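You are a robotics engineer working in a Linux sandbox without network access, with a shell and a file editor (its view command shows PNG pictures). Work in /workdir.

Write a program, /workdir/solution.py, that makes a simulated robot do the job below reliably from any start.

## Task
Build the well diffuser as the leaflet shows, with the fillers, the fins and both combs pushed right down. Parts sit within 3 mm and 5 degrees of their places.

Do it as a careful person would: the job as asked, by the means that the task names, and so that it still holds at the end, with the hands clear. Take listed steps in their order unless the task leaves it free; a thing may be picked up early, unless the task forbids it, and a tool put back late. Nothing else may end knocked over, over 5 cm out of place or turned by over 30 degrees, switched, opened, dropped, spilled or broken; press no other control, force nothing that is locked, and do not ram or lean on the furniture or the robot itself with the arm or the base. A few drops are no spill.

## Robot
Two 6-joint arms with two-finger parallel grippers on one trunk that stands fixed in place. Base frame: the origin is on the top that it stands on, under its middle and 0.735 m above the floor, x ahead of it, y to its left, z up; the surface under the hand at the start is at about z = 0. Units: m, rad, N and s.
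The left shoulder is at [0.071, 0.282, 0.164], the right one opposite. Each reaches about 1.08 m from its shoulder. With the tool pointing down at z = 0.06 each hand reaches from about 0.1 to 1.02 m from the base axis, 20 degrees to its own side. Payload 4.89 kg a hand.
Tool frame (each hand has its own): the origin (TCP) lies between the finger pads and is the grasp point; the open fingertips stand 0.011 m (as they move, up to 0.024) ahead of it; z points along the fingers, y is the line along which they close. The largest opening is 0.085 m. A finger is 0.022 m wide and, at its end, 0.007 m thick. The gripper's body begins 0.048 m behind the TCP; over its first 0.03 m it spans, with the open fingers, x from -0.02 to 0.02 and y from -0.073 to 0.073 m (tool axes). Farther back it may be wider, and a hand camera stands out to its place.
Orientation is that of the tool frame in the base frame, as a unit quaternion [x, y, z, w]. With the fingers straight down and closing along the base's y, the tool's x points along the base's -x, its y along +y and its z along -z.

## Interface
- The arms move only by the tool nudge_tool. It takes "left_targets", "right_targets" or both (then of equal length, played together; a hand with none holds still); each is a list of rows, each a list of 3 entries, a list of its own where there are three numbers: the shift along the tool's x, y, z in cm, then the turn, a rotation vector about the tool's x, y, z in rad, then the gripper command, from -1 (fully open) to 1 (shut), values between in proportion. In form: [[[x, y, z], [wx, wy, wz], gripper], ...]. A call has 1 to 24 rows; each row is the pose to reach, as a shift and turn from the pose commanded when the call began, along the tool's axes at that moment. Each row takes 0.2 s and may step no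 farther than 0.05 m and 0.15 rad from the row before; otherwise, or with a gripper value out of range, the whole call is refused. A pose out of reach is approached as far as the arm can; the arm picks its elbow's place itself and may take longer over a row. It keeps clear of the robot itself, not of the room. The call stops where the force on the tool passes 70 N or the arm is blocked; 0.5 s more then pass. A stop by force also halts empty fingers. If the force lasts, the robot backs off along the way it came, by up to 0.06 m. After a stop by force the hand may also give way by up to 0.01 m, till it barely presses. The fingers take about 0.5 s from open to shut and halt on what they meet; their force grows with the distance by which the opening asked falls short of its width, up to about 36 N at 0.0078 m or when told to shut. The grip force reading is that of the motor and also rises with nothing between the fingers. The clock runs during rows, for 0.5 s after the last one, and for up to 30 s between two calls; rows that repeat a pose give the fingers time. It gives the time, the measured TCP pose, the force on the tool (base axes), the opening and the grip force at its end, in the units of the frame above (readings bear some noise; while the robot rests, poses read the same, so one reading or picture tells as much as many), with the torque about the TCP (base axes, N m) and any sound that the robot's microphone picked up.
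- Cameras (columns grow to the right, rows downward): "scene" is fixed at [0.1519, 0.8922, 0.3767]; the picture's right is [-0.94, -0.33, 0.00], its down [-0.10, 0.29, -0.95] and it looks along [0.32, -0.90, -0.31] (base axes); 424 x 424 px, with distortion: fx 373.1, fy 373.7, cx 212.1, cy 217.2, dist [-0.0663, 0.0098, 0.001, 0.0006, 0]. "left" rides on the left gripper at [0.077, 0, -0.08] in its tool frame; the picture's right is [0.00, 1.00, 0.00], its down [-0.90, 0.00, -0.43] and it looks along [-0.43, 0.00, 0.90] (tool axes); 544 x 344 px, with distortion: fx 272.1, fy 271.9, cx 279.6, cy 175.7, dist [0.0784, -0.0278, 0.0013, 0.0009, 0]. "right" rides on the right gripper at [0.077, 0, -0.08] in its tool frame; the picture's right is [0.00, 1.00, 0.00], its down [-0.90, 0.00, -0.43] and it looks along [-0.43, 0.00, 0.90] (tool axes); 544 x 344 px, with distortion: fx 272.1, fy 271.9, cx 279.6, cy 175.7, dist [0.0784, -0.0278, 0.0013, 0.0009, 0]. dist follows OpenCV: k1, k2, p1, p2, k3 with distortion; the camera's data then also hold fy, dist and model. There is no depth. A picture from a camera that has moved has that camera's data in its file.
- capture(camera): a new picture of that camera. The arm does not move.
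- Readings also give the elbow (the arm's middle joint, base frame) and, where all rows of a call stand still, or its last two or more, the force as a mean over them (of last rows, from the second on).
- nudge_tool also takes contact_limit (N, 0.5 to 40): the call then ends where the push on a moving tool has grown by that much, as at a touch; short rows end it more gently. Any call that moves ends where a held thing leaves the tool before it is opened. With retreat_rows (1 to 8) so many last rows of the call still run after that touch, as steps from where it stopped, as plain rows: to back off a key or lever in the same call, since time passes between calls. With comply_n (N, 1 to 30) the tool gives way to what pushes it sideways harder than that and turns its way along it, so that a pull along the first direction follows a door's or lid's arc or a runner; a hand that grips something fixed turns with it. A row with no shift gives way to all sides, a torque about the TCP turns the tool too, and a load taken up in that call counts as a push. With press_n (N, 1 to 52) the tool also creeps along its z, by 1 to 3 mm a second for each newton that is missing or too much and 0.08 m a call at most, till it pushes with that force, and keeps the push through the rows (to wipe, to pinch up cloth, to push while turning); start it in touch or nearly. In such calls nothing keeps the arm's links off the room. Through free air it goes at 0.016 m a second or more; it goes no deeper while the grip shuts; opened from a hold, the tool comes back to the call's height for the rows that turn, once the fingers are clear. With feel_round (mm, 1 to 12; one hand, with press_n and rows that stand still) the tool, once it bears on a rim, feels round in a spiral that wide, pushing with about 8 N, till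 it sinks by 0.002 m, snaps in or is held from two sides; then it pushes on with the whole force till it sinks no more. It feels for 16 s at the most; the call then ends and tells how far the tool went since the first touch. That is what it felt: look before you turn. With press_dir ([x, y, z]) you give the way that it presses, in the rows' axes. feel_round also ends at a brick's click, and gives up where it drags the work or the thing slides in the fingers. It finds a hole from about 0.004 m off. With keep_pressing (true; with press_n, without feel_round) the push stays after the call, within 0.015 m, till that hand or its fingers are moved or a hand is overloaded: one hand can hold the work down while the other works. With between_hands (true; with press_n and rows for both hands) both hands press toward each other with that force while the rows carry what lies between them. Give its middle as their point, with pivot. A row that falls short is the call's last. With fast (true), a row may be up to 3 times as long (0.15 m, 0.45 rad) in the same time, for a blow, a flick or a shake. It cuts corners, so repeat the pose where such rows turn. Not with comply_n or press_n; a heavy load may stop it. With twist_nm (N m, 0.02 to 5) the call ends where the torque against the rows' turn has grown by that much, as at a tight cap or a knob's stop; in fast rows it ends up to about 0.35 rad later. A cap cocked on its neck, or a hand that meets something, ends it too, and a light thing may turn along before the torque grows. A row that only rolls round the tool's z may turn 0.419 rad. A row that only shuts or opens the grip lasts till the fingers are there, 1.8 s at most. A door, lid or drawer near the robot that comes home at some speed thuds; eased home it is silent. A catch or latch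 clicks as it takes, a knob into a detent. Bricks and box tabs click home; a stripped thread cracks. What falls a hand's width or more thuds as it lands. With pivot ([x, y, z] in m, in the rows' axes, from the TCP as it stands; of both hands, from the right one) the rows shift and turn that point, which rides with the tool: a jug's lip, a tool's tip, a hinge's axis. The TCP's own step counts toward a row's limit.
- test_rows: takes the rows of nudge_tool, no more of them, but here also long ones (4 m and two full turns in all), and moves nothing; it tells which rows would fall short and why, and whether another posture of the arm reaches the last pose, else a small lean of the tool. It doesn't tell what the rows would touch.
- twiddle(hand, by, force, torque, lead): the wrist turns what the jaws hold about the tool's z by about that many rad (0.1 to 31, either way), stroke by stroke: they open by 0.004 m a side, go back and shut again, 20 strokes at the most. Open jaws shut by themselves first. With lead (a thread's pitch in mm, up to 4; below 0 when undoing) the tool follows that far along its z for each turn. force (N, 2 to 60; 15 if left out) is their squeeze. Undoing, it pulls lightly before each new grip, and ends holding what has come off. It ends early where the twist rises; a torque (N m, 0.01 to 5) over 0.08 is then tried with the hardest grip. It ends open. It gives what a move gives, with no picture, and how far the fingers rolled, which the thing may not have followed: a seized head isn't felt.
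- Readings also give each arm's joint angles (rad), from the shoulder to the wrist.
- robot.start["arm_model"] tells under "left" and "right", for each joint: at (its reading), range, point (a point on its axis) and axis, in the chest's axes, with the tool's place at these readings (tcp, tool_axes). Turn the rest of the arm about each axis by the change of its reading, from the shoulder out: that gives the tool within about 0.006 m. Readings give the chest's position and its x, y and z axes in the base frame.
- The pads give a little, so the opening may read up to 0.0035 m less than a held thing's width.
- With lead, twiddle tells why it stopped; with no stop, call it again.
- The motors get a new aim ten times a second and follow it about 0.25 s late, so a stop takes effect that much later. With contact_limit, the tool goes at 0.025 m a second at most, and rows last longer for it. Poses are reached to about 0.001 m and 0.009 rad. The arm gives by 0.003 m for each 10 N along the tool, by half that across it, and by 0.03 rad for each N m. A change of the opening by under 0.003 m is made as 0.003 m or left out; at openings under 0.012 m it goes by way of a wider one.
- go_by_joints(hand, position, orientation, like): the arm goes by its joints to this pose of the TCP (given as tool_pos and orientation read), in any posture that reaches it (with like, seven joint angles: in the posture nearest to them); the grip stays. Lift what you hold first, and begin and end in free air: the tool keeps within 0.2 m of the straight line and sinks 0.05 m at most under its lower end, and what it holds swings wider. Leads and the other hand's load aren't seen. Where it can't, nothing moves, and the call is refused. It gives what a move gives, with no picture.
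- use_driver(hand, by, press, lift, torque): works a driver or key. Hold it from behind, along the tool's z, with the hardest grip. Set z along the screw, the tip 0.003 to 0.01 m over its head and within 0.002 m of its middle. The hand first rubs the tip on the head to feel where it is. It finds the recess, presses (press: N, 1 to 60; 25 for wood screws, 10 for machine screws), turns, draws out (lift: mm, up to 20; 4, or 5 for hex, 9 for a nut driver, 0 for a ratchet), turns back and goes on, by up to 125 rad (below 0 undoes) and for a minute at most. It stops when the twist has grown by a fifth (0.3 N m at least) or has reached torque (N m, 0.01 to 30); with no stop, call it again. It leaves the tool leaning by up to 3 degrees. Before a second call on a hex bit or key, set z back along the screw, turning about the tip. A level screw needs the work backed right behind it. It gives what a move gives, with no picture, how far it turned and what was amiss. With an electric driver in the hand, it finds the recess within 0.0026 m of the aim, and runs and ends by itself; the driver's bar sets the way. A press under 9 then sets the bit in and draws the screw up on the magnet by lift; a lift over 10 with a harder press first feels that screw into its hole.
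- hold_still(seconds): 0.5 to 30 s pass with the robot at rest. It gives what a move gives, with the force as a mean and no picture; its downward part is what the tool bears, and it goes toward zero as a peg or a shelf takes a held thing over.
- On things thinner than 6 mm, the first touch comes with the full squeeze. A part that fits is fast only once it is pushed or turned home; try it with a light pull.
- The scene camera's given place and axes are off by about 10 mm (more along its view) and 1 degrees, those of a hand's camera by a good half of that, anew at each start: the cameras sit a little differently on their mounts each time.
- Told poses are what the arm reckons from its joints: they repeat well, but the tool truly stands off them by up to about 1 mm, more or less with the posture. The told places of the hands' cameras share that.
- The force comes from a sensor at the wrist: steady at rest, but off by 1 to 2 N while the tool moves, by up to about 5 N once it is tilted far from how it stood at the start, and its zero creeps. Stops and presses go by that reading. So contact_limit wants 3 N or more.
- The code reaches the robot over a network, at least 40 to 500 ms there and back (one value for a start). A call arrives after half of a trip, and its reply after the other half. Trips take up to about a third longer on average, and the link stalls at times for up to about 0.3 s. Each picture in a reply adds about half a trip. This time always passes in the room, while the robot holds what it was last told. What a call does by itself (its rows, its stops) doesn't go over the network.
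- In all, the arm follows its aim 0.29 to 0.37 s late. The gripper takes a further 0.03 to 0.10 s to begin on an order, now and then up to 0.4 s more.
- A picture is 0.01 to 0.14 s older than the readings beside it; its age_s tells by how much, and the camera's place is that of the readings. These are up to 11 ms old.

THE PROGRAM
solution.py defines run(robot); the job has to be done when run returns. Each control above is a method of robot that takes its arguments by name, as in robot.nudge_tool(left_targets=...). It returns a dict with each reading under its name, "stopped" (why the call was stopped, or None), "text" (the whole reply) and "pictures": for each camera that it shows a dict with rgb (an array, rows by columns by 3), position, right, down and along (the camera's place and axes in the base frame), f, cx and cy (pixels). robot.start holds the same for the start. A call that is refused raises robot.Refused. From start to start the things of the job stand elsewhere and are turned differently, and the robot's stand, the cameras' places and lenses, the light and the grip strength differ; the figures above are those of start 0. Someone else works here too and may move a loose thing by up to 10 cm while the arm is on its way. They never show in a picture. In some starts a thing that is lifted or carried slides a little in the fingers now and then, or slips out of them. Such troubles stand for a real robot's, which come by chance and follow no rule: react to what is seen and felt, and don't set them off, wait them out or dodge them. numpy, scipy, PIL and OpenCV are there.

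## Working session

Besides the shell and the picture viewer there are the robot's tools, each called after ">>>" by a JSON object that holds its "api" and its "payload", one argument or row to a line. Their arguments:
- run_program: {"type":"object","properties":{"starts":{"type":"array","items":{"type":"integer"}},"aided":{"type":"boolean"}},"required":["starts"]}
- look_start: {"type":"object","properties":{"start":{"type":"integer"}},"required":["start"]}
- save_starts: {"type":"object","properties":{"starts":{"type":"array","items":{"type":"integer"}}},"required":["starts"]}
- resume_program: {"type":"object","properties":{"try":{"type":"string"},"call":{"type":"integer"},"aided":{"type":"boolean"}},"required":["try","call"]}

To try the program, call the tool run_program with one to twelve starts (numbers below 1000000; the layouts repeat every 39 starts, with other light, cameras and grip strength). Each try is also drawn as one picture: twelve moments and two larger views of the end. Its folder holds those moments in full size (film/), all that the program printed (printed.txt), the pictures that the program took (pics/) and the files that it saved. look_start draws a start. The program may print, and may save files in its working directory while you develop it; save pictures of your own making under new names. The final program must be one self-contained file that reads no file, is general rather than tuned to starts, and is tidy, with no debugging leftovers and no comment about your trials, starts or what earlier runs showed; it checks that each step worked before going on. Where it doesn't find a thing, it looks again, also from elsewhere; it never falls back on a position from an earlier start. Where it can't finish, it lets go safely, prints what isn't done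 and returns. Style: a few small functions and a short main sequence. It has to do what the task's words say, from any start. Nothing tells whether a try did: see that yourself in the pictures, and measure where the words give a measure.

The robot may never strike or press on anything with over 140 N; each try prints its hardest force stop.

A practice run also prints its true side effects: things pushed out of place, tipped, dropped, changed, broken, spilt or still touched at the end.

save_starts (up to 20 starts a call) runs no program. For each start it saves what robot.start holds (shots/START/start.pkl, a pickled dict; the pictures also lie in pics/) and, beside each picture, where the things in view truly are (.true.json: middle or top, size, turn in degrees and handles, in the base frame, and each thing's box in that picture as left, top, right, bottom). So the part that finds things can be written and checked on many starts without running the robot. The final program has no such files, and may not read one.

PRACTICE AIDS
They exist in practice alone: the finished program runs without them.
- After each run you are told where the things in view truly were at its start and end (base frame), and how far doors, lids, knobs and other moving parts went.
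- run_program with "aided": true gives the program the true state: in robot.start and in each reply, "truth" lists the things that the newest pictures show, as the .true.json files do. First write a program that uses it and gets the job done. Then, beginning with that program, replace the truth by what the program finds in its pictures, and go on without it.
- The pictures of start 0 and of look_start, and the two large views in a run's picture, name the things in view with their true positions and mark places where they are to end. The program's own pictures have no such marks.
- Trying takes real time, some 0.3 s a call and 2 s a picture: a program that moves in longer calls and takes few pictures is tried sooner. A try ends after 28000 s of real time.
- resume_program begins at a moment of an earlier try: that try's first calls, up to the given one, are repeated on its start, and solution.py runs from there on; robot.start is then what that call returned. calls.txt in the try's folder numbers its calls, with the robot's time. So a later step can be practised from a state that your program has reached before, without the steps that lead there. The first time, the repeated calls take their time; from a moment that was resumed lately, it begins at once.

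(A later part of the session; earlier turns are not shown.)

>>> {"api": "run_program", "payload": {
  "starts": [49,43,8,15,26,11,22,6,1],
  "aided": true
}}

```text
start 49: the program crashed; ended at 42 s after 88 calls; force stops 0; side effects: none; picture: runs/011_start49/film.png
truly, at the start (base frame, m): grooved backboard middle [0.307, -0.15, 0.016], turned 176.0 degrees; low well filler middle [0.234, -0.349, 0.012], turned -91.0 degrees; low well filler middle [0.275, -0.398, 0.012], turned -85.0 degrees; middling well filler middle [0.229, -0.476, 0.018], turned -68.0 degrees; middling well filler middle [0.262, -0.287, 0.018], turned 84.0 degrees; high well filler middle [0.458, -0.47, 0.024], turned 105.0 degrees; plywood fin middle [0.402, 0.252, 0.045], turned 10.0 degrees; plywood fin middle [0.407, 0.225, 0.045], turned 10.0 degrees; plywood fin middle [0.412, 0.197, 0.045], turned 10.0 degrees; plywood fin middle [0.416, 0.169, 0.045], turned 10.0 degrees; plywood fin middle [0.421, 0.142, 0.045], turned 10.0 degrees; plywood fin middle [0.426, 0.114, 0.045], turned 10.0 degrees; plywood fin middle [0.431, 0.087, 0.045], turned 10.0 degrees; plywood fin middle [0.436, 0.059, 0.045], turned 10.0 degrees; walnut comb middle [0.204, -0.572, 0.04], turned 18.0 degrees; walnut comb middle [0.216, -0.606, 0.04], turned 18.0 degrees
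truly, at the end (base frame, m): grooved backboard middle [0.307, -0.15, 0.016], turned 176.0 degrees; low well filler middle [0.234, -0.349, 0.012], turned -91.0 degrees; low well filler middle [0.275, -0.398, 0.012], turned -85.0 degrees; middling well filler middle [0.229, -0.476, 0.018], turned -68.0 degrees; middling well filler middle [0.262, -0.287, 0.018], turned 84.0 degrees; high well filler middle [0.458, -0.47, 0.024], turned 105.0 degrees; plywood fin middle [0.402, 0.252, 0.045], turned 10.0 degrees; plywood fin middle [0.407, 0.225, 0.045], turned 10.0 degrees; plywood fin middle [0.412, 0.197, 0.045], turned 10.0 degrees; plywood fin middle [0.416, 0.169, 0.045], turned 10.0 degrees; plywood fin middle [0.421, 0.142, 0.045], turned 10.0 degrees; plywood fin middle [0.426, 0.114, 0.045], turned 10.0 degrees; plywood fin middle [0.431, 0.087, 0.045], turned 10.0 degrees; plywood fin middle [0.436, 0.059, 0.045], turned 10.0 degrees; walnut comb middle [0.204, -0.572, 0.04], turned 18.0 degrees; walnut comb middle [0.216, -0.606, 0.04], turned 18.0 degrees
low well filler [ 0.234 -0.349  0.012] -91.0 r 0.188
    right  0:- -0.25:- 0.25:OK -0.5:- 0.5:OK -0.75:- 0.75:OK | 0:- -0.25:OK 0.25:- -0.5:OK 0.5:- -0.75:OK 0.75:- |
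    left  0:- -0.25:- 0.25:p -0.5:- 0.5:OK -0.75:- 0.75:p | 0:- -0.25:p 0.25:- -0.5:p 0.5:- -0.75:p 0.75:- |
low well filler [ 0.275 -0.398  0.012] -85.0 r 0.216
    right  0:- -0.25:- 0.25:OK -0.5:- 0.5:OK -0.75:- 0.75:OK | 0:- -0.25:OK 0.25:- -0.5:OK 0.5:- -0.75:OK 0.75:- |
    left  0:- -0.25:- 0.25:- -0.5:- 0.5:- -0.75:- 0.75:p | 0:- -0.25:- 0.25:- -0.5:p 0.5:- -0.75:p 0.75:- |
middling well filler [ 0.229 -0.476  0.018] -68.0 r 0.178
    right  0:- -0.25:- 0.25:- -0.5:- 0.5:OK -0.75:- 0.75:OK | 0:- -0.25:- 0.25:- -0.5:OK 0.5:- -0.75:OK 0.75:- |
Traceback (most recent call last):
  File "solution.py", line 173, in run
    t=A.test(A.route(G@shift(z=-0.09),0.2)+[G])
  File "solution.py", line 132, in test
    return self.robot.test_rows(**rows)['text']
           ~~~~~~~~~~~~~~~~~~~~^^^^^^^^
Refused: 150.147998899945 is not a number from -150 to 150

start 43: the program ran to its end; ended at 117 s after 137 calls; force stops 0; side effects: none; picture: runs/011_start43/film.png
truly, at the start (base frame, m): grooved backboard middle [0.214, 0.017, 0.016], turned -168.0 degrees; low well filler middle [0.099, -0.13, 0.012], turned -85.0 degrees; low well filler middle [0.214, -0.246, 0.012], turned 76.0 degrees; middling well filler middle [0.012, -0.281, 0.018], turned 101.0 degrees; middling well filler middle [0.347, -0.199, 0.018], turned 72.0 degrees; high well filler middle [0.316, -0.318, 0.024], turned -97.0 degrees; plywood fin middle [0.332, 0.414, 0.045], turned -4.0 degrees; plywood fin middle [0.33, 0.386, 0.045], turned -4.0 degrees; plywood fin middle [0.328, 0.358, 0.045], turned -4.0 degrees; plywood fin middle [0.326, 0.33, 0.045], turned -4.0 degrees; plywood fin middle [0.324, 0.303, 0.045], turned -4.0 degrees; plywood fin middle [0.322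, 0.275, 0.045], turned -4.0 degrees; plywood fin middle [0.32, 0.247, 0.045], turned -4.0 degrees; plywood fin middle [0.318, 0.219, 0.045], turned -4.0 degrees; walnut comb middle [0.364, -0.398, 0.04], turned -13.0 degrees; walnut comb middle [0.356, -0.434, 0.04], turned -13.0 degrees
truly, at the end (base frame, m): grooved backboard middle [0.214, 0.017, 0.016], turned -168.0 degrees; low well filler middle [0.099, -0.13, 0.012], turned -85.0 degrees; low well filler middle [0.214, -0.246, 0.012], turned 76.0 degrees; middling well filler middle [0.012, -0.281, 0.018], turned 101.0 degrees; middling well filler middle [0.347, -0.199, 0.018], turned 72.0 degrees; high well filler middle [0.316, -0.318, 0.024], turned -97.0 degrees; plywood fin middle [0.332, 0.414, 0.045], turned -4.0 degrees; plywood fin middle [0.33, 0.386, 0.045], turned -4.0 degrees; plywood fin middle [0.328, 0.358, 0.045], turned -4.0 degrees; plywood fin middle [0.326, 0.33, 0.045], turned -4.0 degrees; plywood fin middle [0.324, 0.303, 0.045], turned -4.0 degrees; plywood fin middle [0.322, 0.275, 0.045], turned -4.0 degrees; plywood fin middle [0.32, 0.247, 0.045], turned -4.0 degrees; plywood fin middle [0.318, 0.219, 0.045], turned -4.0 degrees; walnut comb middle [0.364, -0.398, 0.04], turned -13.0 degrees; walnut comb middle [0.356, -0.434, 0.04], turned -13.0 degrees
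low well filler [ 0.099 -0.13   0.012] -85.0 r 0.293
    right  0:OK -0.25:OK 0.25:OK -0.5:OK 0.5:OK -0.75:OK 0.75:OK | 0:p -0.25:p 0.25:p -0.5:p 0.5:p -0.75:p 0.75:p |
low well filler [ 0.214 -0.246  0.012] 76.0 r 0.232
    right  0:- -0.25:p 0.25:p -0.5:p 0.5:p -0.75:p 0.75:p | 0:- -0.25:p 0.25:OK -0.5:p 0.5:OK -0.75:p 0.75:OK |
    left  0:p -0.25:p 0.25:p -0.5:p 0.5:p -0.75:p 0.75:p | 0:OK -0.25:OK 0.25:OK -0.5:OK 0.5:OK -0.75:OK 0.75:OK |
middling well filler [ 0.012 -0.281  0.018] 101.0 r 0.147
    right  0:- -0.25:- 0.25:- -0.5:- 0.5:p -0.75:- 0.75:- | 0:- -0.25:- 0.25:- -0.5:p 0.5:- -0.75:- 0.75:- |
    left  0:- -0.25:- 0.25:- -0.5:- 0.5:p -0.75:- 0.75:p | 0:- -0.25:- 0.25:- -0.5:OK 0.5:- -0.75:p 0.75:- |

start 8: the program ran to its end; ended at 105 s after 95 calls; force stops 0; side effects: none; picture: runs/011_start8/film.png
truly, at the start (base frame, m): grooved backboard middle [0.296, 0.033, 0.016], turned 171.0 degrees; low well filler middle [0.131, -0.132, 0.012], turned 106.0 degrees; middling well filler middle [0.112, -0.287, 0.018], turned -102.0 degrees; middling well filler middle [0.406, -0.141, 0.018], turned 133.0 degrees; high well filler middle [0.402, -0.286, 0.024], turned -108.0 degrees; plywood fin middle [0.32, 0.413, 0.045], turned -14.0 degrees; plywood fin middle [0.314, 0.385, 0.045], turned -14.0 degrees; plywood fin middle [0.307, 0.358, 0.045], turned -14.0 degrees; plywood fin middle [0.3, 0.331, 0.045], turned -14.0 degrees; plywood fin middle [0.294, 0.304, 0.045], turned -14.0 degrees; plywood fin middle [0.287, 0.277, 0.045], turned -14.0 degrees; plywood fin middle [0.281, 0.249, 0.045], turned -14.0 degrees; plywood fin middle [0.274, 0.222, 0.045], turned -14.0 degrees; walnut comb middle [0.324, -0.378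, 0.04], turned 3.0 degrees; walnut comb middle [0.325, -0.414, 0.04], turned 3.0 degrees; leaflet middle [0.594, 0.012, 0.133], turned -94.0 degrees
truly, at the end (base frame, m): grooved backboard middle [0.296, 0.033, 0.016], turned 171.0 degrees; low well filler middle [0.131, -0.132, 0.012], turned 106.0 degrees; low well filler middle [0.265, -0.212, 0.012], turned -128.0 degrees; middling well filler middle [0.112, -0.287, 0.018], turned -102.0 degrees; middling well filler middle [0.406, -0.141, 0.018], turned 133.0 degrees; high well filler middle [0.402, -0.286, 0.024], turned -108.0 degrees; plywood fin middle [0.32, 0.413, 0.045], turned -14.0 degrees; plywood fin middle [0.314, 0.385, 0.045], turned -14.0 degrees; plywood fin middle [0.307, 0.358, 0.045], turned -14.0 degrees; plywood fin middle [0.3, 0.331, 0.045], turned -14.0 degrees; plywood fin middle [0.294, 0.304, 0.045], turned -14.0 degrees; plywood fin middle [0.287, 0.277, 0.045], turned -14.0 degrees; plywood fin middle [0.281, 0.249, 0.045], turned -14.0 degrees; plywood fin middle [0.274, 0.222, 0.045], turned -14.0 degrees; walnut comb middle [0.324, -0.378, 0.04], turned 3.0 degrees; walnut comb middle [0.325, -0.414, 0.04], turned 3.0 degrees
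middling well filler [ 0.112 -0.287  0.018] -102.0 r 0.143
    right  0:- -0.25:- 0.25:- -0.5:- 0.5:- -0.75:- 0.75:- | 0:- -0.25:- 0.25:- -0.5:- 0.5:- -0.75:- 0.75:- |
    left  0:- -0.25:- 0.25:- -0.5:- 0.5:- -0.75:- 0.75:p | 0:- -0.25:- 0.25:- -0.5:- 0.5:- -0.75:p 0.75:- |

start 15: the program ran to its end; ended at 136 s after 122 calls; force stops 0; side effects: none; picture: runs/011_start15/film.png
truly, at the start (base frame, m): grooved backboard middle [0.257, 0.029, 0.016], turned 161.0 degrees; low well filler middle [0.159, -0.159, 0.012], turned -117.0 degrees; low well filler middle [0.168, -0.247, 0.012], turned -84.0 degrees; middling well filler middle [0.191, -0.353, 0.018], turned -130.0 degrees; middling well filler middle [0.396, -0.155, 0.018], turned -109.0 degrees; high well filler middle [0.424, -0.279, 0.024], turned -84.0 degrees; plywood fin middle [0.29, 0.388, 0.045], turned 12.0 degrees; plywood fin middle [0.296, 0.361, 0.045], turned 12.0 degrees; plywood fin middle [0.301, 0.333, 0.045], turned 12.0 degrees; plywood fin middle [0.307, 0.306, 0.045], turned 12.0 degrees; plywood fin middle [0.313, 0.278, 0.045], turned 12.0 degrees; plywood fin middle [0.318, 0.251, 0.045], turned 12.0 degrees; plywood fin middle [0.324, 0.224, 0.045], turned 12.0 degrees; plywood fin middle [0.33, 0.196, 0.045], turned 12.0 degrees; walnut comb middle [0.387, -0.419, 0.04], turned -14.0 degrees; walnut comb middle [0.378, -0.454, 0.04], turned -14.0 degrees
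truly, at the end (base frame, m): grooved backboard middle [0.257, 0.029, 0.016], turned 161.0 degrees; low well filler middle [0.159, -0.159, 0.012], turned -117.0 degrees; low well filler middle [0.168, -0.247, 0.012], turned -84.0 degrees; middling well filler middle [0.191, -0.353, 0.018], turned -130.0 degrees; middling well filler middle [0.396, -0.155, 0.018], turned -109.0 degrees; high well filler middle [0.424, -0.279, 0.024], turned -84.0 degrees; plywood fin middle [0.29, 0.388, 0.045], turned 12.0 degrees; plywood fin middle [0.296, 0.361, 0.045], turned 12.0 degrees; plywood fin middle [0.301, 0.333, 0.045], turned 12.0 degrees; plywood fin middle [0.307, 0.306, 0.045], turned 12.0 degrees; plywood fin middle [0.313, 0.278, 0.045], turned 12.0 degrees; plywood fin middle [0.318, 0.251, 0.045], turned 12.0 degrees; plywood fin middle [0.324, 0.224, 0.045], turned 12.0 degrees; plywood fin middle [0.33, 0.196, 0.045], turned 12.0 degrees; walnut comb middle [0.387, -0.419, 0.04], turned -14.0 degrees; walnut comb middle [0.378, -0.454, 0.04], turned -14.0 degrees
low well filler [ 0.168 -0.247  0.012] -84.0 r 0.204
    right  0:- -0.25:- 0.25:- -0.5:- 0.5:OK -0.75:- 0.75:OK | 0:- -0.25:p 0.25:p -0.5:p 0.5:- -0.75:p 0.75:- |
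    left  0:OK -0.25:OK 0.25:OK -0.5:OK 0.5:OK -0.75:OK 0.75:OK | 0:p -0.25:p 0.25:p -0.5:p 0.5:p -0.75:p 0.75:p |
middling well filler [ 0.191 -0.353  0.018] -130.0 r 0.147
    right  0:- -0.25:- 0.25:- -0.5:- 0.5:- -0.75:- 0.75:- | 0:- -0.25:- 0.25:- -0.5:- 0.5:- -0.75:p 0.75:- |
    left  0:- -0.25:- 0.25:- -0.5:- 0.5:- -0.75:- 0.75:- | 0:- -0.25:- 0.25:- -0.5:- 0.5:- -0.75:- 0.75:- |
  cannot right [ 0.17 -0.25  0.12] row 5 (row 5: the arm would meet the robot's body; short by 0.01 m and 0.0 rad; n

start 26: the program ran to its end; ended at 116 s after 110 calls; force stops 0; side effects: none; picture: runs/011_start26/film.png
truly, at the start (base frame, m): grooved backboard middle [0.226, -0.005, 0.016], turned 4.0 degrees; low well filler middle [-0.002, -0.143, 0.012], turned -79.0 degrees; middling well filler middle [0.1, -0.276, 0.018], turned -110.0 degrees; middling well filler middle [0.348, -0.157, 0.018], turned 6.0 degrees; plywood fin middle [0.287, 0.45, 0.045], turned 14.0 degrees; plywood fin middle [0.294, 0.423, 0.045], turned 14.0 degrees; plywood fin middle [0.301, 0.396, 0.045], turned 14.0 degrees; plywood fin middle [0.308, 0.369, 0.045], turned 14.0 degrees; plywood fin middle [0.315, 0.342, 0.045], turned 14.0 degrees; plywood fin middle [0.321, 0.314, 0.045], turned 14.0 degrees; plywood fin middle [0.328, 0.287, 0.045], turned 14.0 degrees; plywood fin middle [0.335, 0.26, 0.045], turned 14.0 degrees; walnut comb middle [0.328, -0.346, 0.04], turned -7.0 degrees; walnut comb middle [0.324, -0.382, 0.04], turned -7.0 degrees; leaflet middle [0.517, 0.004, 0.133], turned -96.0 degrees; slotted fin holder middle [0.311, 0.355, 0.013], turned -76.0 degrees
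truly, at the end (base frame, m): grooved backboard middle [0.226, -0.005, 0.016], turned 4.0 degrees; low well filler middle [0.225, -0.127, 0.012], turned -99.0 degrees; low well filler middle [-0.002, -0.143, 0.012], turned -79.0 degrees; middling well filler middle [0.1, -0.276, 0.018], turned -110.0 degrees; middling well filler middle [0.348, -0.157, 0.018], turned 6.0 degrees; high well filler middle [0.261, -0.206, 0.024], turned -113.0 degrees; plywood fin middle [0.287, 0.45, 0.045], turned 14.0 degrees; plywood fin middle [0.294, 0.423, 0.045], turned 14.0 degrees; plywood fin middle [0.301, 0.396, 0.045], turned 14.0 degrees; plywood fin middle [0.308, 0.369, 0.045], turned 14.0 degrees; plywood fin middle [0.315, 0.342, 0.045], turned 14.0 degrees; plywood fin middle [0.321, 0.314, 0.045], turned 14.0 degrees; plywood fin middle [0.328, 0.287, 0.045], turned 14.0 degrees; plywood fin middle [0.335, 0.26, 0.045], turned 14.0 degrees; walnut comb middle [0.328, -0.346, 0.04], turned -7.0 degrees; walnut comb middle [0.324, -0.382, 0.04], turned -7.0 degrees
low well filler [-0.002 -0.143  0.012] -79.0 r 0.284
    right  0:OK -0.25:OK 0.25:OK -0.5:OK 0.5:OK -0.75:OK 0.75:OK | 0:p -0.25:p 0.25:p -0.5:p 0.5:p -0.75:p 0.75:p |
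middling well filler [ 0.1   -0.276  0.018] -110.0 r 0.149
    right  0:- -0.25:- 0.25:- -0.5:p 0.5:- -0.75:- 0.75:- | 0:- -0.25:- 0.25:- -0.5:- 0.5:p -0.75:- 0.75:- |
    left  0:OK -0.25:OK 0.25:- -0.5:OK 0.5:- -0.75:p 0.75:- | 0:- -0.25:- 0.25:p -0.5:- 0.5:p -0.75:- 0.75:p |

start 11: the program ran to its end; ended at 159 s after 138 calls; force stops 0; side effects: none; picture: runs/011_start11/film.png
truly, at the start (base frame, m): grooved backboard middle [0.262, -0.06, 0.016], turned -121.0 degrees; low well filler middle [0.142, -0.274, 0.012], turned -64.0 degrees; middling well filler middle [0.219, -0.395, 0.018], turned -122.0 degrees; middling well filler middle [0.385, -0.281, 0.018], turned -108.0 degrees; high well filler middle [0.402, -0.358, 0.024], turned -102.0 degrees; plywood fin middle [0.308, 0.338, 0.045], turned 22.0 degrees; plywood fin middle [0.318, 0.312, 0.045], turned 22.0 degrees; plywood fin middle [0.329, 0.286, 0.045], turned 22.0 degrees; plywood fin middle [0.339, 0.261, 0.045], turned 22.0 degrees; plywood fin middle [0.35, 0.235, 0.045], turned 22.0 degrees; plywood fin middle [0.36, 0.209, 0.045], turned 22.0 degrees; plywood fin middle [0.371, 0.183, 0.045], turned 22.0 degrees; plywood fin middle [0.381, 0.157, 0.045], turned 22.0 degrees; walnut comb middle [0.301, -0.484, 0.04], turned 2.0 degrees; walnut comb middle [0.303, -0.52, 0.04], turned 2.0 degrees; leaflet middle [0.596, -0.194, 0.133], turned -95.0 degrees
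truly, at the end (base frame, m): grooved backboard middle [0.262, -0.06, 0.016], turned -121.0 degrees; low well filler middle [0.059, -0.115, 0.012], turned 60.0 degrees; middling well filler middle [0.219, -0.395, 0.018], turned -122.0 degrees; middling well filler middle [0.385, -0.281, 0.018], turned -108.0 degrees; high well filler middle [0.402, -0.358, 0.024], turned -102.0 degrees; plywood fin middle [0.308, 0.338, 0.045], turned 22.0 degrees; plywood fin middle [0.318, 0.312, 0.045], turned 22.0 degrees; plywood fin middle [0.329, 0.286, 0.045], turned 22.0 degrees; plywood fin middle [0.339, 0.261, 0.045], turned 22.0 degrees; plywood fin middle [0.35, 0.235, 0.045], turned 22.0 degrees; plywood fin middle [0.36, 0.209, 0.045], turned 22.0 degrees; plywood fin middle [0.371, 0.183, 0.045], turned 22.0 degrees; plywood fin middle [0.381, 0.157, 0.045], turned 22.0 degrees; walnut comb middle [0.301, -0.484, 0.04], turned 2.0 degrees; walnut comb middle [0.303, -0.52, 0.04], turned 2.0 degrees
low well filler [ 0.142 -0.274  0.012] -64.0 r 0.167
    right  0:- -0.25:- 0.25:- -0.5:- 0.5:OK -0.75:- 0.75:OK | 0:- -0.25:- 0.25:- -0.5:OK 0.5:- -0.75:OK 0.75:- |
    left  0:OK -0.25:p 0.25:OK -0.5:- 0.5:OK -0.75:- 0.75:OK | 0:p -0.25:p 0.25:p -0.5:p 0.5:- -0.75:p 0.75:- |
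middling well filler [ 0.219 -0.395  0.018] -122.0 r 0.161
    right  0:- -0.25:- 0.25:- -0.5:- 0.5:- -0.75:- 0.75:OK | 0:- -0.25:- 0.25:- -0.5:p 0.5:- -0.75:p 0.75:- |
    left  0:- -0.25:- 0.25:- -0.5:- 0.5:- -0.75:- 0.75:- | 0:- -0.25:- 0.25:- -0.5:- 0.5:- -0.75:- 0.75:- |
low well filler [ 0.059 -0.115  0.012] 60.0 r 0.305
    right  0:p -0.25:p 0.25:p -0.5:p 0.5:- -0.75:p 0.75:p | 0:OK -0.25:OK 0.25:OK -0.5:- 0.5:OK -0.75:p 0.75:OK |

start 22: the program ran to its end; ended at 108 s after 64 calls; force stops 0; side effects: none; picture: runs/011_start22/film.png
truly, at the start (base frame, m): grooved backboard middle [0.347, 0.075, 0.016], turned -88.0 degrees; low well filler middle [0.212, 0.078, 0.012], turned 2.0 degrees; low well filler middle [0.146, -0.099, 0.012], turned -103.0 degrees; middling well filler middle [0.316, -0.227, 0.018], turned -82.0 degrees; middling well filler middle [0.381, -0.121, 0.018], turned -92.0 degrees; high well filler middle [0.456, -0.176, 0.024], turned -94.0 degrees; plywood fin middle [0.338, 0.513, 0.045], turned 12.0 degrees; plywood fin middle [0.344, 0.486, 0.045], turned 12.0 degrees; plywood fin middle [0.35, 0.459, 0.045], turned 12.0 degrees; plywood fin middle [0.355, 0.431, 0.045], turned 12.0 degrees; plywood fin middle [0.361, 0.404, 0.045], turned 12.0 degrees; plywood fin middle [0.367, 0.376, 0.045], turned 12.0 degrees; plywood fin middle [0.372, 0.349, 0.045], turned 12.0 degrees; plywood fin middle [0.378, 0.322, 0.045], turned 12.0 degrees; walnut comb middle [0.215, -0.3, 0.04], turned -10.0 degrees; walnut comb middle [0.209, -0.335, 0.04], turned -10.0 degrees
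truly, at the end (base frame, m): grooved backboard middle [0.347, 0.075, 0.016], turned -88.0 degrees; low well filler middle [0.212, 0.078, 0.012], turned 2.0 degrees; low well filler middle [0.146, -0.099, 0.012], turned -103.0 degrees; middling well filler middle [0.316, -0.227, 0.018], turned -82.0 degrees; middling well filler middle [0.381, -0.121, 0.018], turned -92.0 degrees; high well filler middle [0.456, -0.176, 0.024], turned -94.0 degrees; plywood fin middle [0.338, 0.513, 0.045], turned 12.0 degrees; plywood fin middle [0.344, 0.486, 0.045], turned 12.0 degrees; plywood fin middle [0.35, 0.459, 0.045], turned 12.0 degrees; plywood fin middle [0.355, 0.431, 0.045], turned 12.0 degrees; plywood fin middle [0.361, 0.404, 0.045], turned 12.0 degrees; plywood fin middle [0.367, 0.376, 0.045], turned 12.0 degrees; plywood fin middle [0.372, 0.349, 0.045], turned 12.0 degrees; plywood fin middle [0.378, 0.322, 0.045], turned 12.0 degrees; walnut comb middle [0.215, -0.3, 0.04], turned -10.0 degrees; walnut comb middle [0.209, -0.335, 0.04], turned -10.0 degrees
  cannot right [ 0.21 -0.32  0.15] row 6 (row 6: the arm would meet the robot's body; short by 0.005 m and 0.0 rad;

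start 6: the program ran to its end; ended at 125 s after 68 calls; force stops 0; side effects: none; picture: runs/011_start6/film.png
truly, at the start (base frame, m): grooved backboard middle [0.311, 0.119, 0.016], turned -162.0 degrees; low well filler middle [0.352, -0.052, 0.012], turned -88.0 degrees; low well filler middle [0.312, -0.153, 0.012], turned -123.0 degrees; middling well filler middle [0.165, -0.131, 0.018], turned -114.0 degrees; middling well filler middle [0.432, -0.134, 0.018], turned -121.0 degrees; high well filler middle [0.57, -0.135, 0.024], turned -109.0 degrees; plywood fin middle [0.28, 0.496, 0.045], turned 25.0 degrees; plywood fin middle [0.292, 0.471, 0.045], turned 25.0 degrees; plywood fin middle [0.304, 0.445, 0.045], turned 25.0 degrees; plywood fin middle [0.315, 0.42, 0.045], turned 25.0 degrees; plywood fin middle [0.327, 0.394, 0.045], turned 25.0 degrees; plywood fin middle [0.339, 0.369, 0.045], turned 25.0 degrees; plywood fin middle [0.35, 0.343, 0.045], turned 25.0 degrees; plywood fin middle [0.362, 0.318, 0.045], turned 25.0 degrees; walnut comb middle [0.347, -0.315, 0.04], turned -23.0 degrees; walnut comb middle [0.333, -0.348, 0.04], turned -23.0 degrees
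truly, at the end (base frame, m): grooved backboard middle [0.311, 0.119, 0.016], turned -162.0 degrees; low well filler middle [0.352, -0.052, 0.012], turned -88.0 degrees; low well filler middle [0.312, -0.153, 0.012], turned -123.0 degrees; middling well filler middle [0.165, -0.131, 0.018], turned -114.0 degrees; middling well filler middle [0.432, -0.134, 0.018], turned -121.0 degrees; high well filler middle [0.57, -0.135, 0.024], turned -109.0 degrees; plywood fin middle [0.28, 0.496, 0.045], turned 25.0 degrees; plywood fin middle [0.292, 0.471, 0.045], turned 25.0 degrees; plywood fin middle [0.304, 0.445, 0.045], turned 25.0 degrees; plywood fin middle [0.315, 0.42, 0.045], turned 25.0 degrees; plywood fin middle [0.327, 0.394, 0.045], turned 25.0 degrees; plywood fin middle [0.339, 0.369, 0.045], turned 25.0 degrees; plywood fin middle [0.35, 0.343, 0.045], turned 25.0 degrees; plywood fin middle [0.362, 0.318, 0.045], turned 25.0 degrees; walnut comb middle [0.347, -0.315, 0.04], turned -23.0 degrees; walnut comb middle [0.333, -0.348, 0.04], turned -23.0 degrees

start 1: the program ran to its end; ended at 118 s after 93 calls; force stops 0; side effects: none; picture: runs/011_start1/film.png
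truly, at the start (base frame, m): grooved backboard middle [0.351, 0.08, 0.016], turned -79.0 degrees; low well filler middle [0.158, 0.006, 0.012], turned -37.0 degrees; low well filler middle [0.104, -0.106, 0.012], turned -120.0 degrees; middling well filler middle [0.188, -0.215, 0.018], turned -91.0 degrees; middling well filler middle [0.409, -0.137, 0.018], turned 81.0 degrees; high well filler middle [0.462, -0.214, 0.024], turned -74.0 degrees; plywood fin middle [0.331, 0.491, 0.045], turned -25.0 degrees; plywood fin middle [0.319, 0.466, 0.045], turned -25.0 degrees; plywood fin middle [0.308, 0.44, 0.045], turned -25.0 degrees; plywood fin middle [0.296, 0.415, 0.045], turned -25.0 degrees; plywood fin middle [0.284, 0.389, 0.045], turned -25.0 degrees; plywood fin middle [0.272, 0.364, 0.045], turned -25.0 degrees; plywood fin middle [0.26, 0.339, 0.045], turned -25.0 degrees; plywood fin middle [0.249, 0.313, 0.045], turned -25.0 degrees; walnut comb middle [0.387, -0.31, 0.04], turned -10.0 degrees; walnut comb middle [0.381, -0.346, 0.04], turned -10.0 degrees
truly, at the end (base frame, m): grooved backboard middle [0.351, 0.08, 0.016], turned -79.0 degrees; low well filler middle [0.158, 0.006, 0.012], turned -37.0 degrees; low well filler middle [0.104, -0.106, 0.012], turned -120.0 degrees; middling well filler middle [0.188, -0.215, 0.018], turned -91.0 degrees; middling well filler middle [0.409, -0.137, 0.018], turned 81.0 degrees; high well filler middle [0.462, -0.214, 0.024], turned -74.0 degrees; plywood fin middle [0.333, 0.492, 0.045], turned -25.0 degrees; plywood fin middle [0.321, 0.466, 0.045], turned -25.0 degrees; plywood fin middle [0.31, 0.441, 0.045], turned -25.0 degrees; plywood fin middle [0.298, 0.415, 0.045], turned -25.0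 degrees; plywood fin middle [0.286, 0.39, 0.045], turned -25.0 degrees; plywood fin middle [0.275, 0.364, 0.045], turned -25.0 degrees; plywood fin middle [0.263, 0.339, 0.045], turned -25.0 degrees; plywood fin middle [0.252, 0.313, 0.045], turned -25.0 degrees; walnut comb middle [0.387, -0.31, 0.04], turned -10.0 degrees; walnut comb middle [0.381, -0.346, 0.04], turned -10.0 degrees
STOP stopped in row 12 (left hand): the arm was blocked (upper arm on something outside); the commanded pose is now the measured one on: [0.0001, -0.0001, 0.1639]
chest axes: [[1.0, 0.0, 0.0002], [0.0, 1.0, 0.0003], [-0.0002, -0.0003, 1.0]]
hardest press of base, trunk or arm so far: 41 N
stops so far: 1
stopped in row 12 (left hand): the arm was blocked (upper arm on something outside); the commanded pose is now the measured one
low well filler [ 0.104 -0.106  0.012] -120.0 r 0.317
    right  0:OK -0.25:OK 0.25:OK -0.5:- 0.5:OK -0.75:- 0.75:OK | 0:p -0.25:p 0.25:p -0.5:p 0.5:- -0.75:p 0.75:- |
middling well filler [ 0.188 -0.215  0.018] -91.0 r 0.242
    right  0:OK -0.25:p 0.25:OK -0.5:p 0.5:OK -0.75:p 0.75:OK | 0:- -0.25:p 0.25:p -0.5:p 0.5:p -0.75:p 0.75:p |
```

```bash
cd /workdir; ls; ls src dev runs; cat src/a_base.py; cat dev/lib1.py
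```

```text
dev
pics
runs
shots
solution.py
src
start0
dev:
cal1.py
lay.py
lib0.py
lib1.py
lm.py
m.png
m2.png
m_left.png
m_right.png
mont.py
pr.sh

runs:
004_start7
005_start7
006_start7
007_start7
008_start7
009_start7
010_start10
010_start19
010_start4
011_start1
011_start11
011_start15
011_start22
011_start26
011_start43
011_start49
011_start6
011_start8

src:
a_base.py
import cv2
import numpy as np
from scipy import ndimage
from scipy.spatial.transform import Rotation

FULL_OPENING = 0.085
CAMERA_TILT = np.radians(25.5)


def pose(at=(0, 0, 0), turn=(0, 0, 0)):
    """A 4 x 4 pose from a place and a rotation vector."""
    T = np.eye(4)
    T[:3, :3] = Rotation.from_rotvec(turn).as_matrix()
    T[:3, 3] = at
    return T


def flat(x, y, z, yaw):
    return pose((x, y, z), (0, 0, yaw))


def shift(x=0.0, y=0.0, z=0.0):
    return pose((x, y, z))


def inv(T):
    return np.linalg.inv(T)


def apply(T, points):
    return np.asarray(points) @ T[:3, :3].T + T[:3, 3]


def turn_of(T):
    return Rotation.from_matrix(T[:3, :3]).as_rotvec()


def yaw_of(T):
    """Heading of a pose, read from its y axis so that it ignores pitch."""
    return np.arctan2(-T[0, 1], T[1, 1])


def wrap(angle):
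    return (angle + np.pi) % (2 * np.pi) - np.pi


def hand_down(at, yaw=0.0, pitch=0.0, roll=0.0):
    """The tool pointing down; at yaw 0 it closes along y with its camera on the -x side."""
    T = pose(at)
    T[:3, :3] = Rotation.from_euler("ZYX", [yaw, np.pi + pitch, -roll]).as_matrix()
    return T


def between(A, B, s):
    T = A @ pose(turn=s * turn_of(inv(A) @ B))
    T[:3, 3] = (1 - s) * A[:3, 3] + s * B[:3, 3]
    return T


CAMERA_MOUNT = pose((0.077, 0, -0.08), (0, -CAMERA_TILT, 0)) @ pose(turn=(0, 0, np.pi / 2))
import pickle
LOG=[]
class Arm:
    def __init__(self, robot, side):
        self.robot, self.side = robot, side
        self.base = np.array(robot.start["arm_model"][side]["point"][0][:2])
        self.out = np.sign(self.base[1])
        self.opening = FULL_OPENING
        self.read(robot.start)

    def read(self, reply):
        get = lambda name: np.array(reply[f"{self.side}_{name}"])
        self.tool = pose(get("tool_pos"), Rotation.from_quat(get("orientation")).as_rotvec())
        self.force, self.torque = get("ft_force"), get("torque")
        self.width, self.joints = float(get("grip_width")), get("joint angles")
        self.stopped = reply["stopped"]; self.last=reply

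    def rows(self, poses):
        grip = float(np.clip(1 - 2 * self.opening / FULL_OPENING, -1, 1))
        steps = [inv(self.tool) @ T for T in poses]
        return {f"{self.side}_targets": [[list(100 * S[:3, 3]), list(turn_of(S)), grip] for S in steps]}

    def move(self, *goals, pace=0.04, **options):
        poses, last = [], self.tool
        for goal in goals:
            step = inv(last) @ goal
            n = int(max(np.linalg.norm(step[:3, 3]) / pace, np.linalg.norm(turn_of(step)) / 0.13)) + 1
            poses += [between(last, goal, (k + 1) / n) for k in range(n)]
            last = goal
        while poses:
            n = next((k for k, T in enumerate(poses[:24]) if np.linalg.norm(turn_of(inv(self.tool) @ T)) > 2.5), 24)
            self.read(self.robot.nudge_tool(**self.rows(poses[:n]), **options))
            poses = poses[n:]
            if self.stopped or np.linalg.norm(self.tool[:3,3]-(poses[0] if poses else last)[:3,3])>0.048:
                print('STOP',self.stopped,self.last['text'][-300:]); return False
        return True

    def heading(self, T):
        """Direction of the arm's plane with the tool at T."""
        wrist = apply(T, (0, 0, -0.242))[:2] - self.base
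        return np.arctan2(wrist[1], wrist[0]) + self.out * np.arcsin(0.127 / max(np.linalg.norm(wrist), 0.13))

    def route(self, goal, height, start=None):
        """Waypoints up to a height, over and round the arm's own foot, and down to the goal."""
        start = self.tool if start is None else start
        ends = []
        for T in (start, goal):
            T = T.copy()
            T[2, 3] = max(T[2, 3], height)
            radial = T[:2, 3] - self.base
            T[:2, 3] += radial * max(0, 0.25 / np.linalg.norm(radial) - 1)
            ends.append(T)
        A, B = ends
        yaws = [self.heading(T) + wrap(yaw_of(T) - self.heading(T)) for T in (start, goal)]
        tilts = [pose(turn=(0, 0, -yaw_of(T))) @ T for T in ends]
        polar = [complex(*(T[:2, 3] - self.base)) for T in ends]
        n = int(max(abs(polar[1] - polar[0]) / 0.12, abs(yaws[1] - yaws[0]) / 0.5)) + 1
        way = []
        for s in np.linspace(0, 1, n + 1):
            chord = (1 - s) * polar[0] + s * polar[1]
            least = min(0.25 + 0.4 * min(s, 1 - s), 0.32)
            if abs(np.angle(polar[1]) - np.angle(polar[0])) > 2:
                chord = abs(chord) * np.exp(1j * ((1 - s) * np.angle(polar[0]) + s * np.angle(polar[1])))
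            chord *= max(1, least / abs(chord))
            T = pose(turn=(0, 0, (1 - s) * yaws[0] + s * yaws[1])) @ between(*tilts, s)
            T[:3, 3] = *(self.base + (chord.real, chord.imag)), (1 - s) * A[2, 3] + s * B[2, 3]
            way.append(T)
        return way + [goal]

    def test(self, way):
        rows=self.rows(way)
        return self.robot.test_rows(**rows)['text']
    def can(self, way):
        return 'every row is in reach' in self.test(way)
    def travel(self, goal, height=0.2):
        way=self.route(goal,height)
        t=self.test(way)
        if 'every row' not in t: print('  cannot',self.side,goal[:3,3].round(2),t); return False
        return self.move(*way)
    def snap(self, tag=''):
        r=self.robot.capture(camera=self.side)
        LOG.append(dict(tag=tag,side=self.side,pic=r['pictures'][self.side],width=self.width,tool=self.tool,truth=r.get('truth')))
    def aim(self, at, dist, yaw, pitch, roll=0, off=0.15):
        T=hand_down((0,0,0),yaw,pitch,roll)
        T[:3,3]=np.array(at)-apply(T@CAMERA_MOUNT,dist*np.array([0,-np.sin(off),np.cos(off)]))
        return T
    def park(self):
        a=self.out*1.6
        return self.travel(hand_down((*(self.base+0.6*np.array([np.cos(a),np.sin(a)])),0.36),a),0.36)
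def save(name='log.pkl'):
    pickle.dump(LOG,open(name,'wb'))
```

```bash
cd /workdir; cat dev/cal1.py; cat dev/lm.py; cat dev/mont.py; cat dev/pr.sh; nproc; free -g; python3 -c "import cv2,scipy,numpy,sys;print(cv2.__version__,scipy.__version__,numpy.__version__,sys.version)"
```

```text
import pickle,cv2,sys,numpy as np
from scipy.spatial.transform import Rotation as Rot
from scipy.optimize import least_squares
from scipy.ndimage import map_coordinates
from lm import mont
np.set_printoptions(precision=3,suppress=True,linewidth=200)
L=pickle.load(open(sys.argv[1],'rb'))
a=np.radians(25.5); MR=np.array([[0,1,0],[-np.cos(a),0,-np.sin(a)],[-np.sin(a),0,np.cos(a)]]).T; MP=np.array([0.077,0,-0.08])
for e in L[:24]:
    p=e['pic']; C=np.array([p['right'],p['down'],p['along']]).T; R=C@MR.T; t=p['position']-R@MP
    s=e['side']
    print(s,(t-e['read'][s+'_tool_pos'])*1e3, Rot.from_matrix(R@Rot.from_quat(e['read'][s+'_orientation']).as_matrix().T).as_rotvec()*1e3,p['age_s'])
def proj(p,X,c):
    C=np.array([p['right'],p['down'],p['along']]).T
    q=((X-p['position'])@C-c[:3])@Rot.from_rotvec(c[3:6]).as_matrix()
    x,y=q[:,0]/q[:,2],q[:,1]/q[:,2]; k1,k2,p1,p2,k3=p['dist']; k1=k1+c[9]; r=x*x+y*y; g=1+k1*r+k2*r*r
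    return np.c_[p['f']*(1+c[6])*(x*g+2*p1*x*y+p2*(r+2*x*x))+p['cx']+c[7]*100, p['fy']*(1+c[6])*(y*g+p1*(r+2*y*y)+2*p2*x*y)+p['cy']+c[8]*100]
B=[t for t in L[0]['truth'] if 'board' in t['name']][0]
def model(g):
    T,pitch,w,l=g; P=[];N=[]
    for k in range(8):
        x=(k-3.5)*pitch
        for s in(-1,1):
            for y in np.linspace(-.058,.058,16): P.append([x+s*w/2,y,T]);N.append([s,0,0])
            for d in (-.0005,0,0.0005): P.append([x+d,s*l/2,T]);N.append([0,s,0])
    return np.array(P),np.array(N,float)
def world(b,P,N):
    R=Rot.from_euler('z',b[2]).as_matrix(); return P@R.T+[b[0],b[1],0],N@R.T
def measure(e,X,N,c,rng):
    p=e['pic']; im=cv2.GaussianBlur((p['rgb'][...,0]/255.).astype(np.float32),(0,0),0.7)
    u=proj(p,X,c); T=np.cross(N,[0,0,1]); t=proj(p,X+T*1e-3,c)-u; n=np.c_[t[:,1],-t[:,0]]; n/=np.linalg.norm(n,axis=1)[:,None]
    n*=np.sign(((proj(p,X+N*1e-3,c)-u)*n).sum(1))[:,None]
    s=np.arange(-rng,rng+.01,.25); pts=u[:,None]+s[None,:,None]*n[:,None]
    g=lambda q:map_coordinates(im,[q[...,1],q[...,0]],order=3,mode='nearest')
    G=g(pts+.5*n[:,None])-g(pts-.5*n[:,None]); k=G.argmax(1); ok=(k>0)&(k<len(s)-1)&(G.max(1)>.04)&(u>3).all(1)&(u[:,0]<540)&(u[:,1]<340)
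    ok&=~((u[:,1]>205)&((u[:,0]<200)|(u[:,0]>375)))
    k=np.clip(k,1,len(s)-2); i=np.arange(len(k)); a,b,d=G[i,k-1],G[i,k],G[i,k+1]
    off=s[k]+.25*.5*(a-d)/(a-2*b+d-1e-9)
    return u+off[:,None]*n,n,ok
for side in('right','left'):
  V=[e for e in L if e['tag']=='board' and e['side']==side]
  x=np.r_[B['centre'][:2],np.radians(B['yaw']),.018,.034,.005,.132,np.zeros(10)]
  for it,(rng,free) in enumerate([(14,[7,8,9,10,11,12]),(10,[7,8,9,10,11,12]),(6,[0,1,2,4,7,8,9,10,11,12]),(3,range(13)),(2,range(13)),(2,range(17)),(2,range(17))]):
    free=list(free)
    M=[measure(e,*world(x[:3],*model(x[3:7])),x[7:],rng) for e in V]
    def res(z,split=False):
        y=x.copy(); y[free]=z; X,_=world(y[:3],*model(y[3:7]))
        r=[((proj(e['pic'],X,y[7:])-m[0])*m[1]).sum(1)[m[2]] for e,m in zip(V,M)]
        return r if split else np.concatenate(r)
    r=least_squares(res,x[free],loss='cauchy',f_scale=rng/4,x_scale=.01); x[free]=r.x
    if it>3: print(side,x*1e3,'med',np.median(abs(r.fun)),len(r.fun))
  ims=[]
  for e,m in zip(V,M):
    X,_=world(x[:3],*model(x[3:7]))
    def r1(b): return ((proj(e['pic'],world(b,*model(x[3:7]))[0]+[0,0,b[3]],x[7:])-m[0])*m[1]).sum(1)[m[2]]
    r=least_squares(r1,np.r_[x[:3],0],loss='cauchy',f_scale=.5,x_scale=.01); print('   ',(r.x-np.r_[x[:3],0])*1e3,np.median(abs(r.fun)).round(3))
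    im=e['pic']['rgb'].copy()
    for u in proj(e['pic'],X,x[7:]): cv2.circle(im,tuple(np.round(u).astype(int)),0,(0,255,0))
    ims.append(im)
  mont(ims,f'/workdir/dev/m_{side}.png',4,.85)
import sys,pickle,cv2,numpy as np
def mont(ims,out,cols=3,scale=1.0,labels=None):
    ims=[cv2.resize(i,None,fx=scale,fy=scale,interpolation=cv2.INTER_CUBIC if scale>1 else cv2.INTER_AREA) for i in ims]
    h=max(i.shape[0] for i in ims); w=max(i.shape[1] for i in ims)
    M=np.zeros(((len(ims)+cols-1)//cols*h,cols*w,3),np.uint8)
    for k,i in enumerate(ims):
        r,c=divmod(k,cols); M[r*h:r*h+i.shape[0],c*w:c*w+i.shape[1]]=i
        cv2.putText(M,str(labels[k] if labels else k),(c*w+3,r*h+14),0,0.5,(255,0,0),1)
    cv2.imwrite(out,M[...,::-1])
if __name__=='__main__':
    L=pickle.load(open(sys.argv[1],'rb')); sel=sys.argv[4]
    idx=[int(x) for x in sel.split(',')] if sel[0].isdigit() else [i for i,e in enumerate(L) if sel in e['tag']]
    mont([L[i]['pic']['rgb'] for i in idx],'/workdir/dev/m.png',int(sys.argv[2]),float(sys.argv[3]),[f"{i} {L[i]['tag']}" for i in idx])
import sys, cv2, numpy as np
def montage(paths, out, cols=3, scale=1.0):
    ims=[cv2.imread(p) for p in paths]
    ims=[cv2.resize(i,None,fx=scale,fy=scale,interpolation=cv2.INTER_CUBIC) for i in ims]
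    h=max(i.shape[0] for i in ims); w=max(i.shape[1] for i in ims)
    rows=(len(ims)+cols-1)//cols
    M=np.zeros((rows*h,cols*w,3),np.uint8)
    for k,i in enumerate(ims):
        r,c=divmod(k,cols); M[r*h:r*h+i.shape[0],c*w:c*w+i.shape[1]]=i
        cv2.putText(M,str(k),(c*w+3,r*h+14),0,0.5,(0,0,255),1)
    cv2.imwrite(out,M)
if __name__=='__main__':
    montage(sys.argv[4:],sys.argv[1],int(sys.argv[2]),float(sys.argv[3]))
#!/bin/bash
# newest run's print
d=$(ls -d /workdir/runs/*/ | tail -1); echo $d; cut -c1-${1:-220} $d/printed.txt
2
               total        used        free      shared  buff/cache   available
Mem:               3           0           3           0           0           3
Swap:              0           0           0
4.12.0 1.16.1 2.3.5 3.13.15 (main, Aug  5 2026, 12:25:43) [GCC 15.3.0]
```

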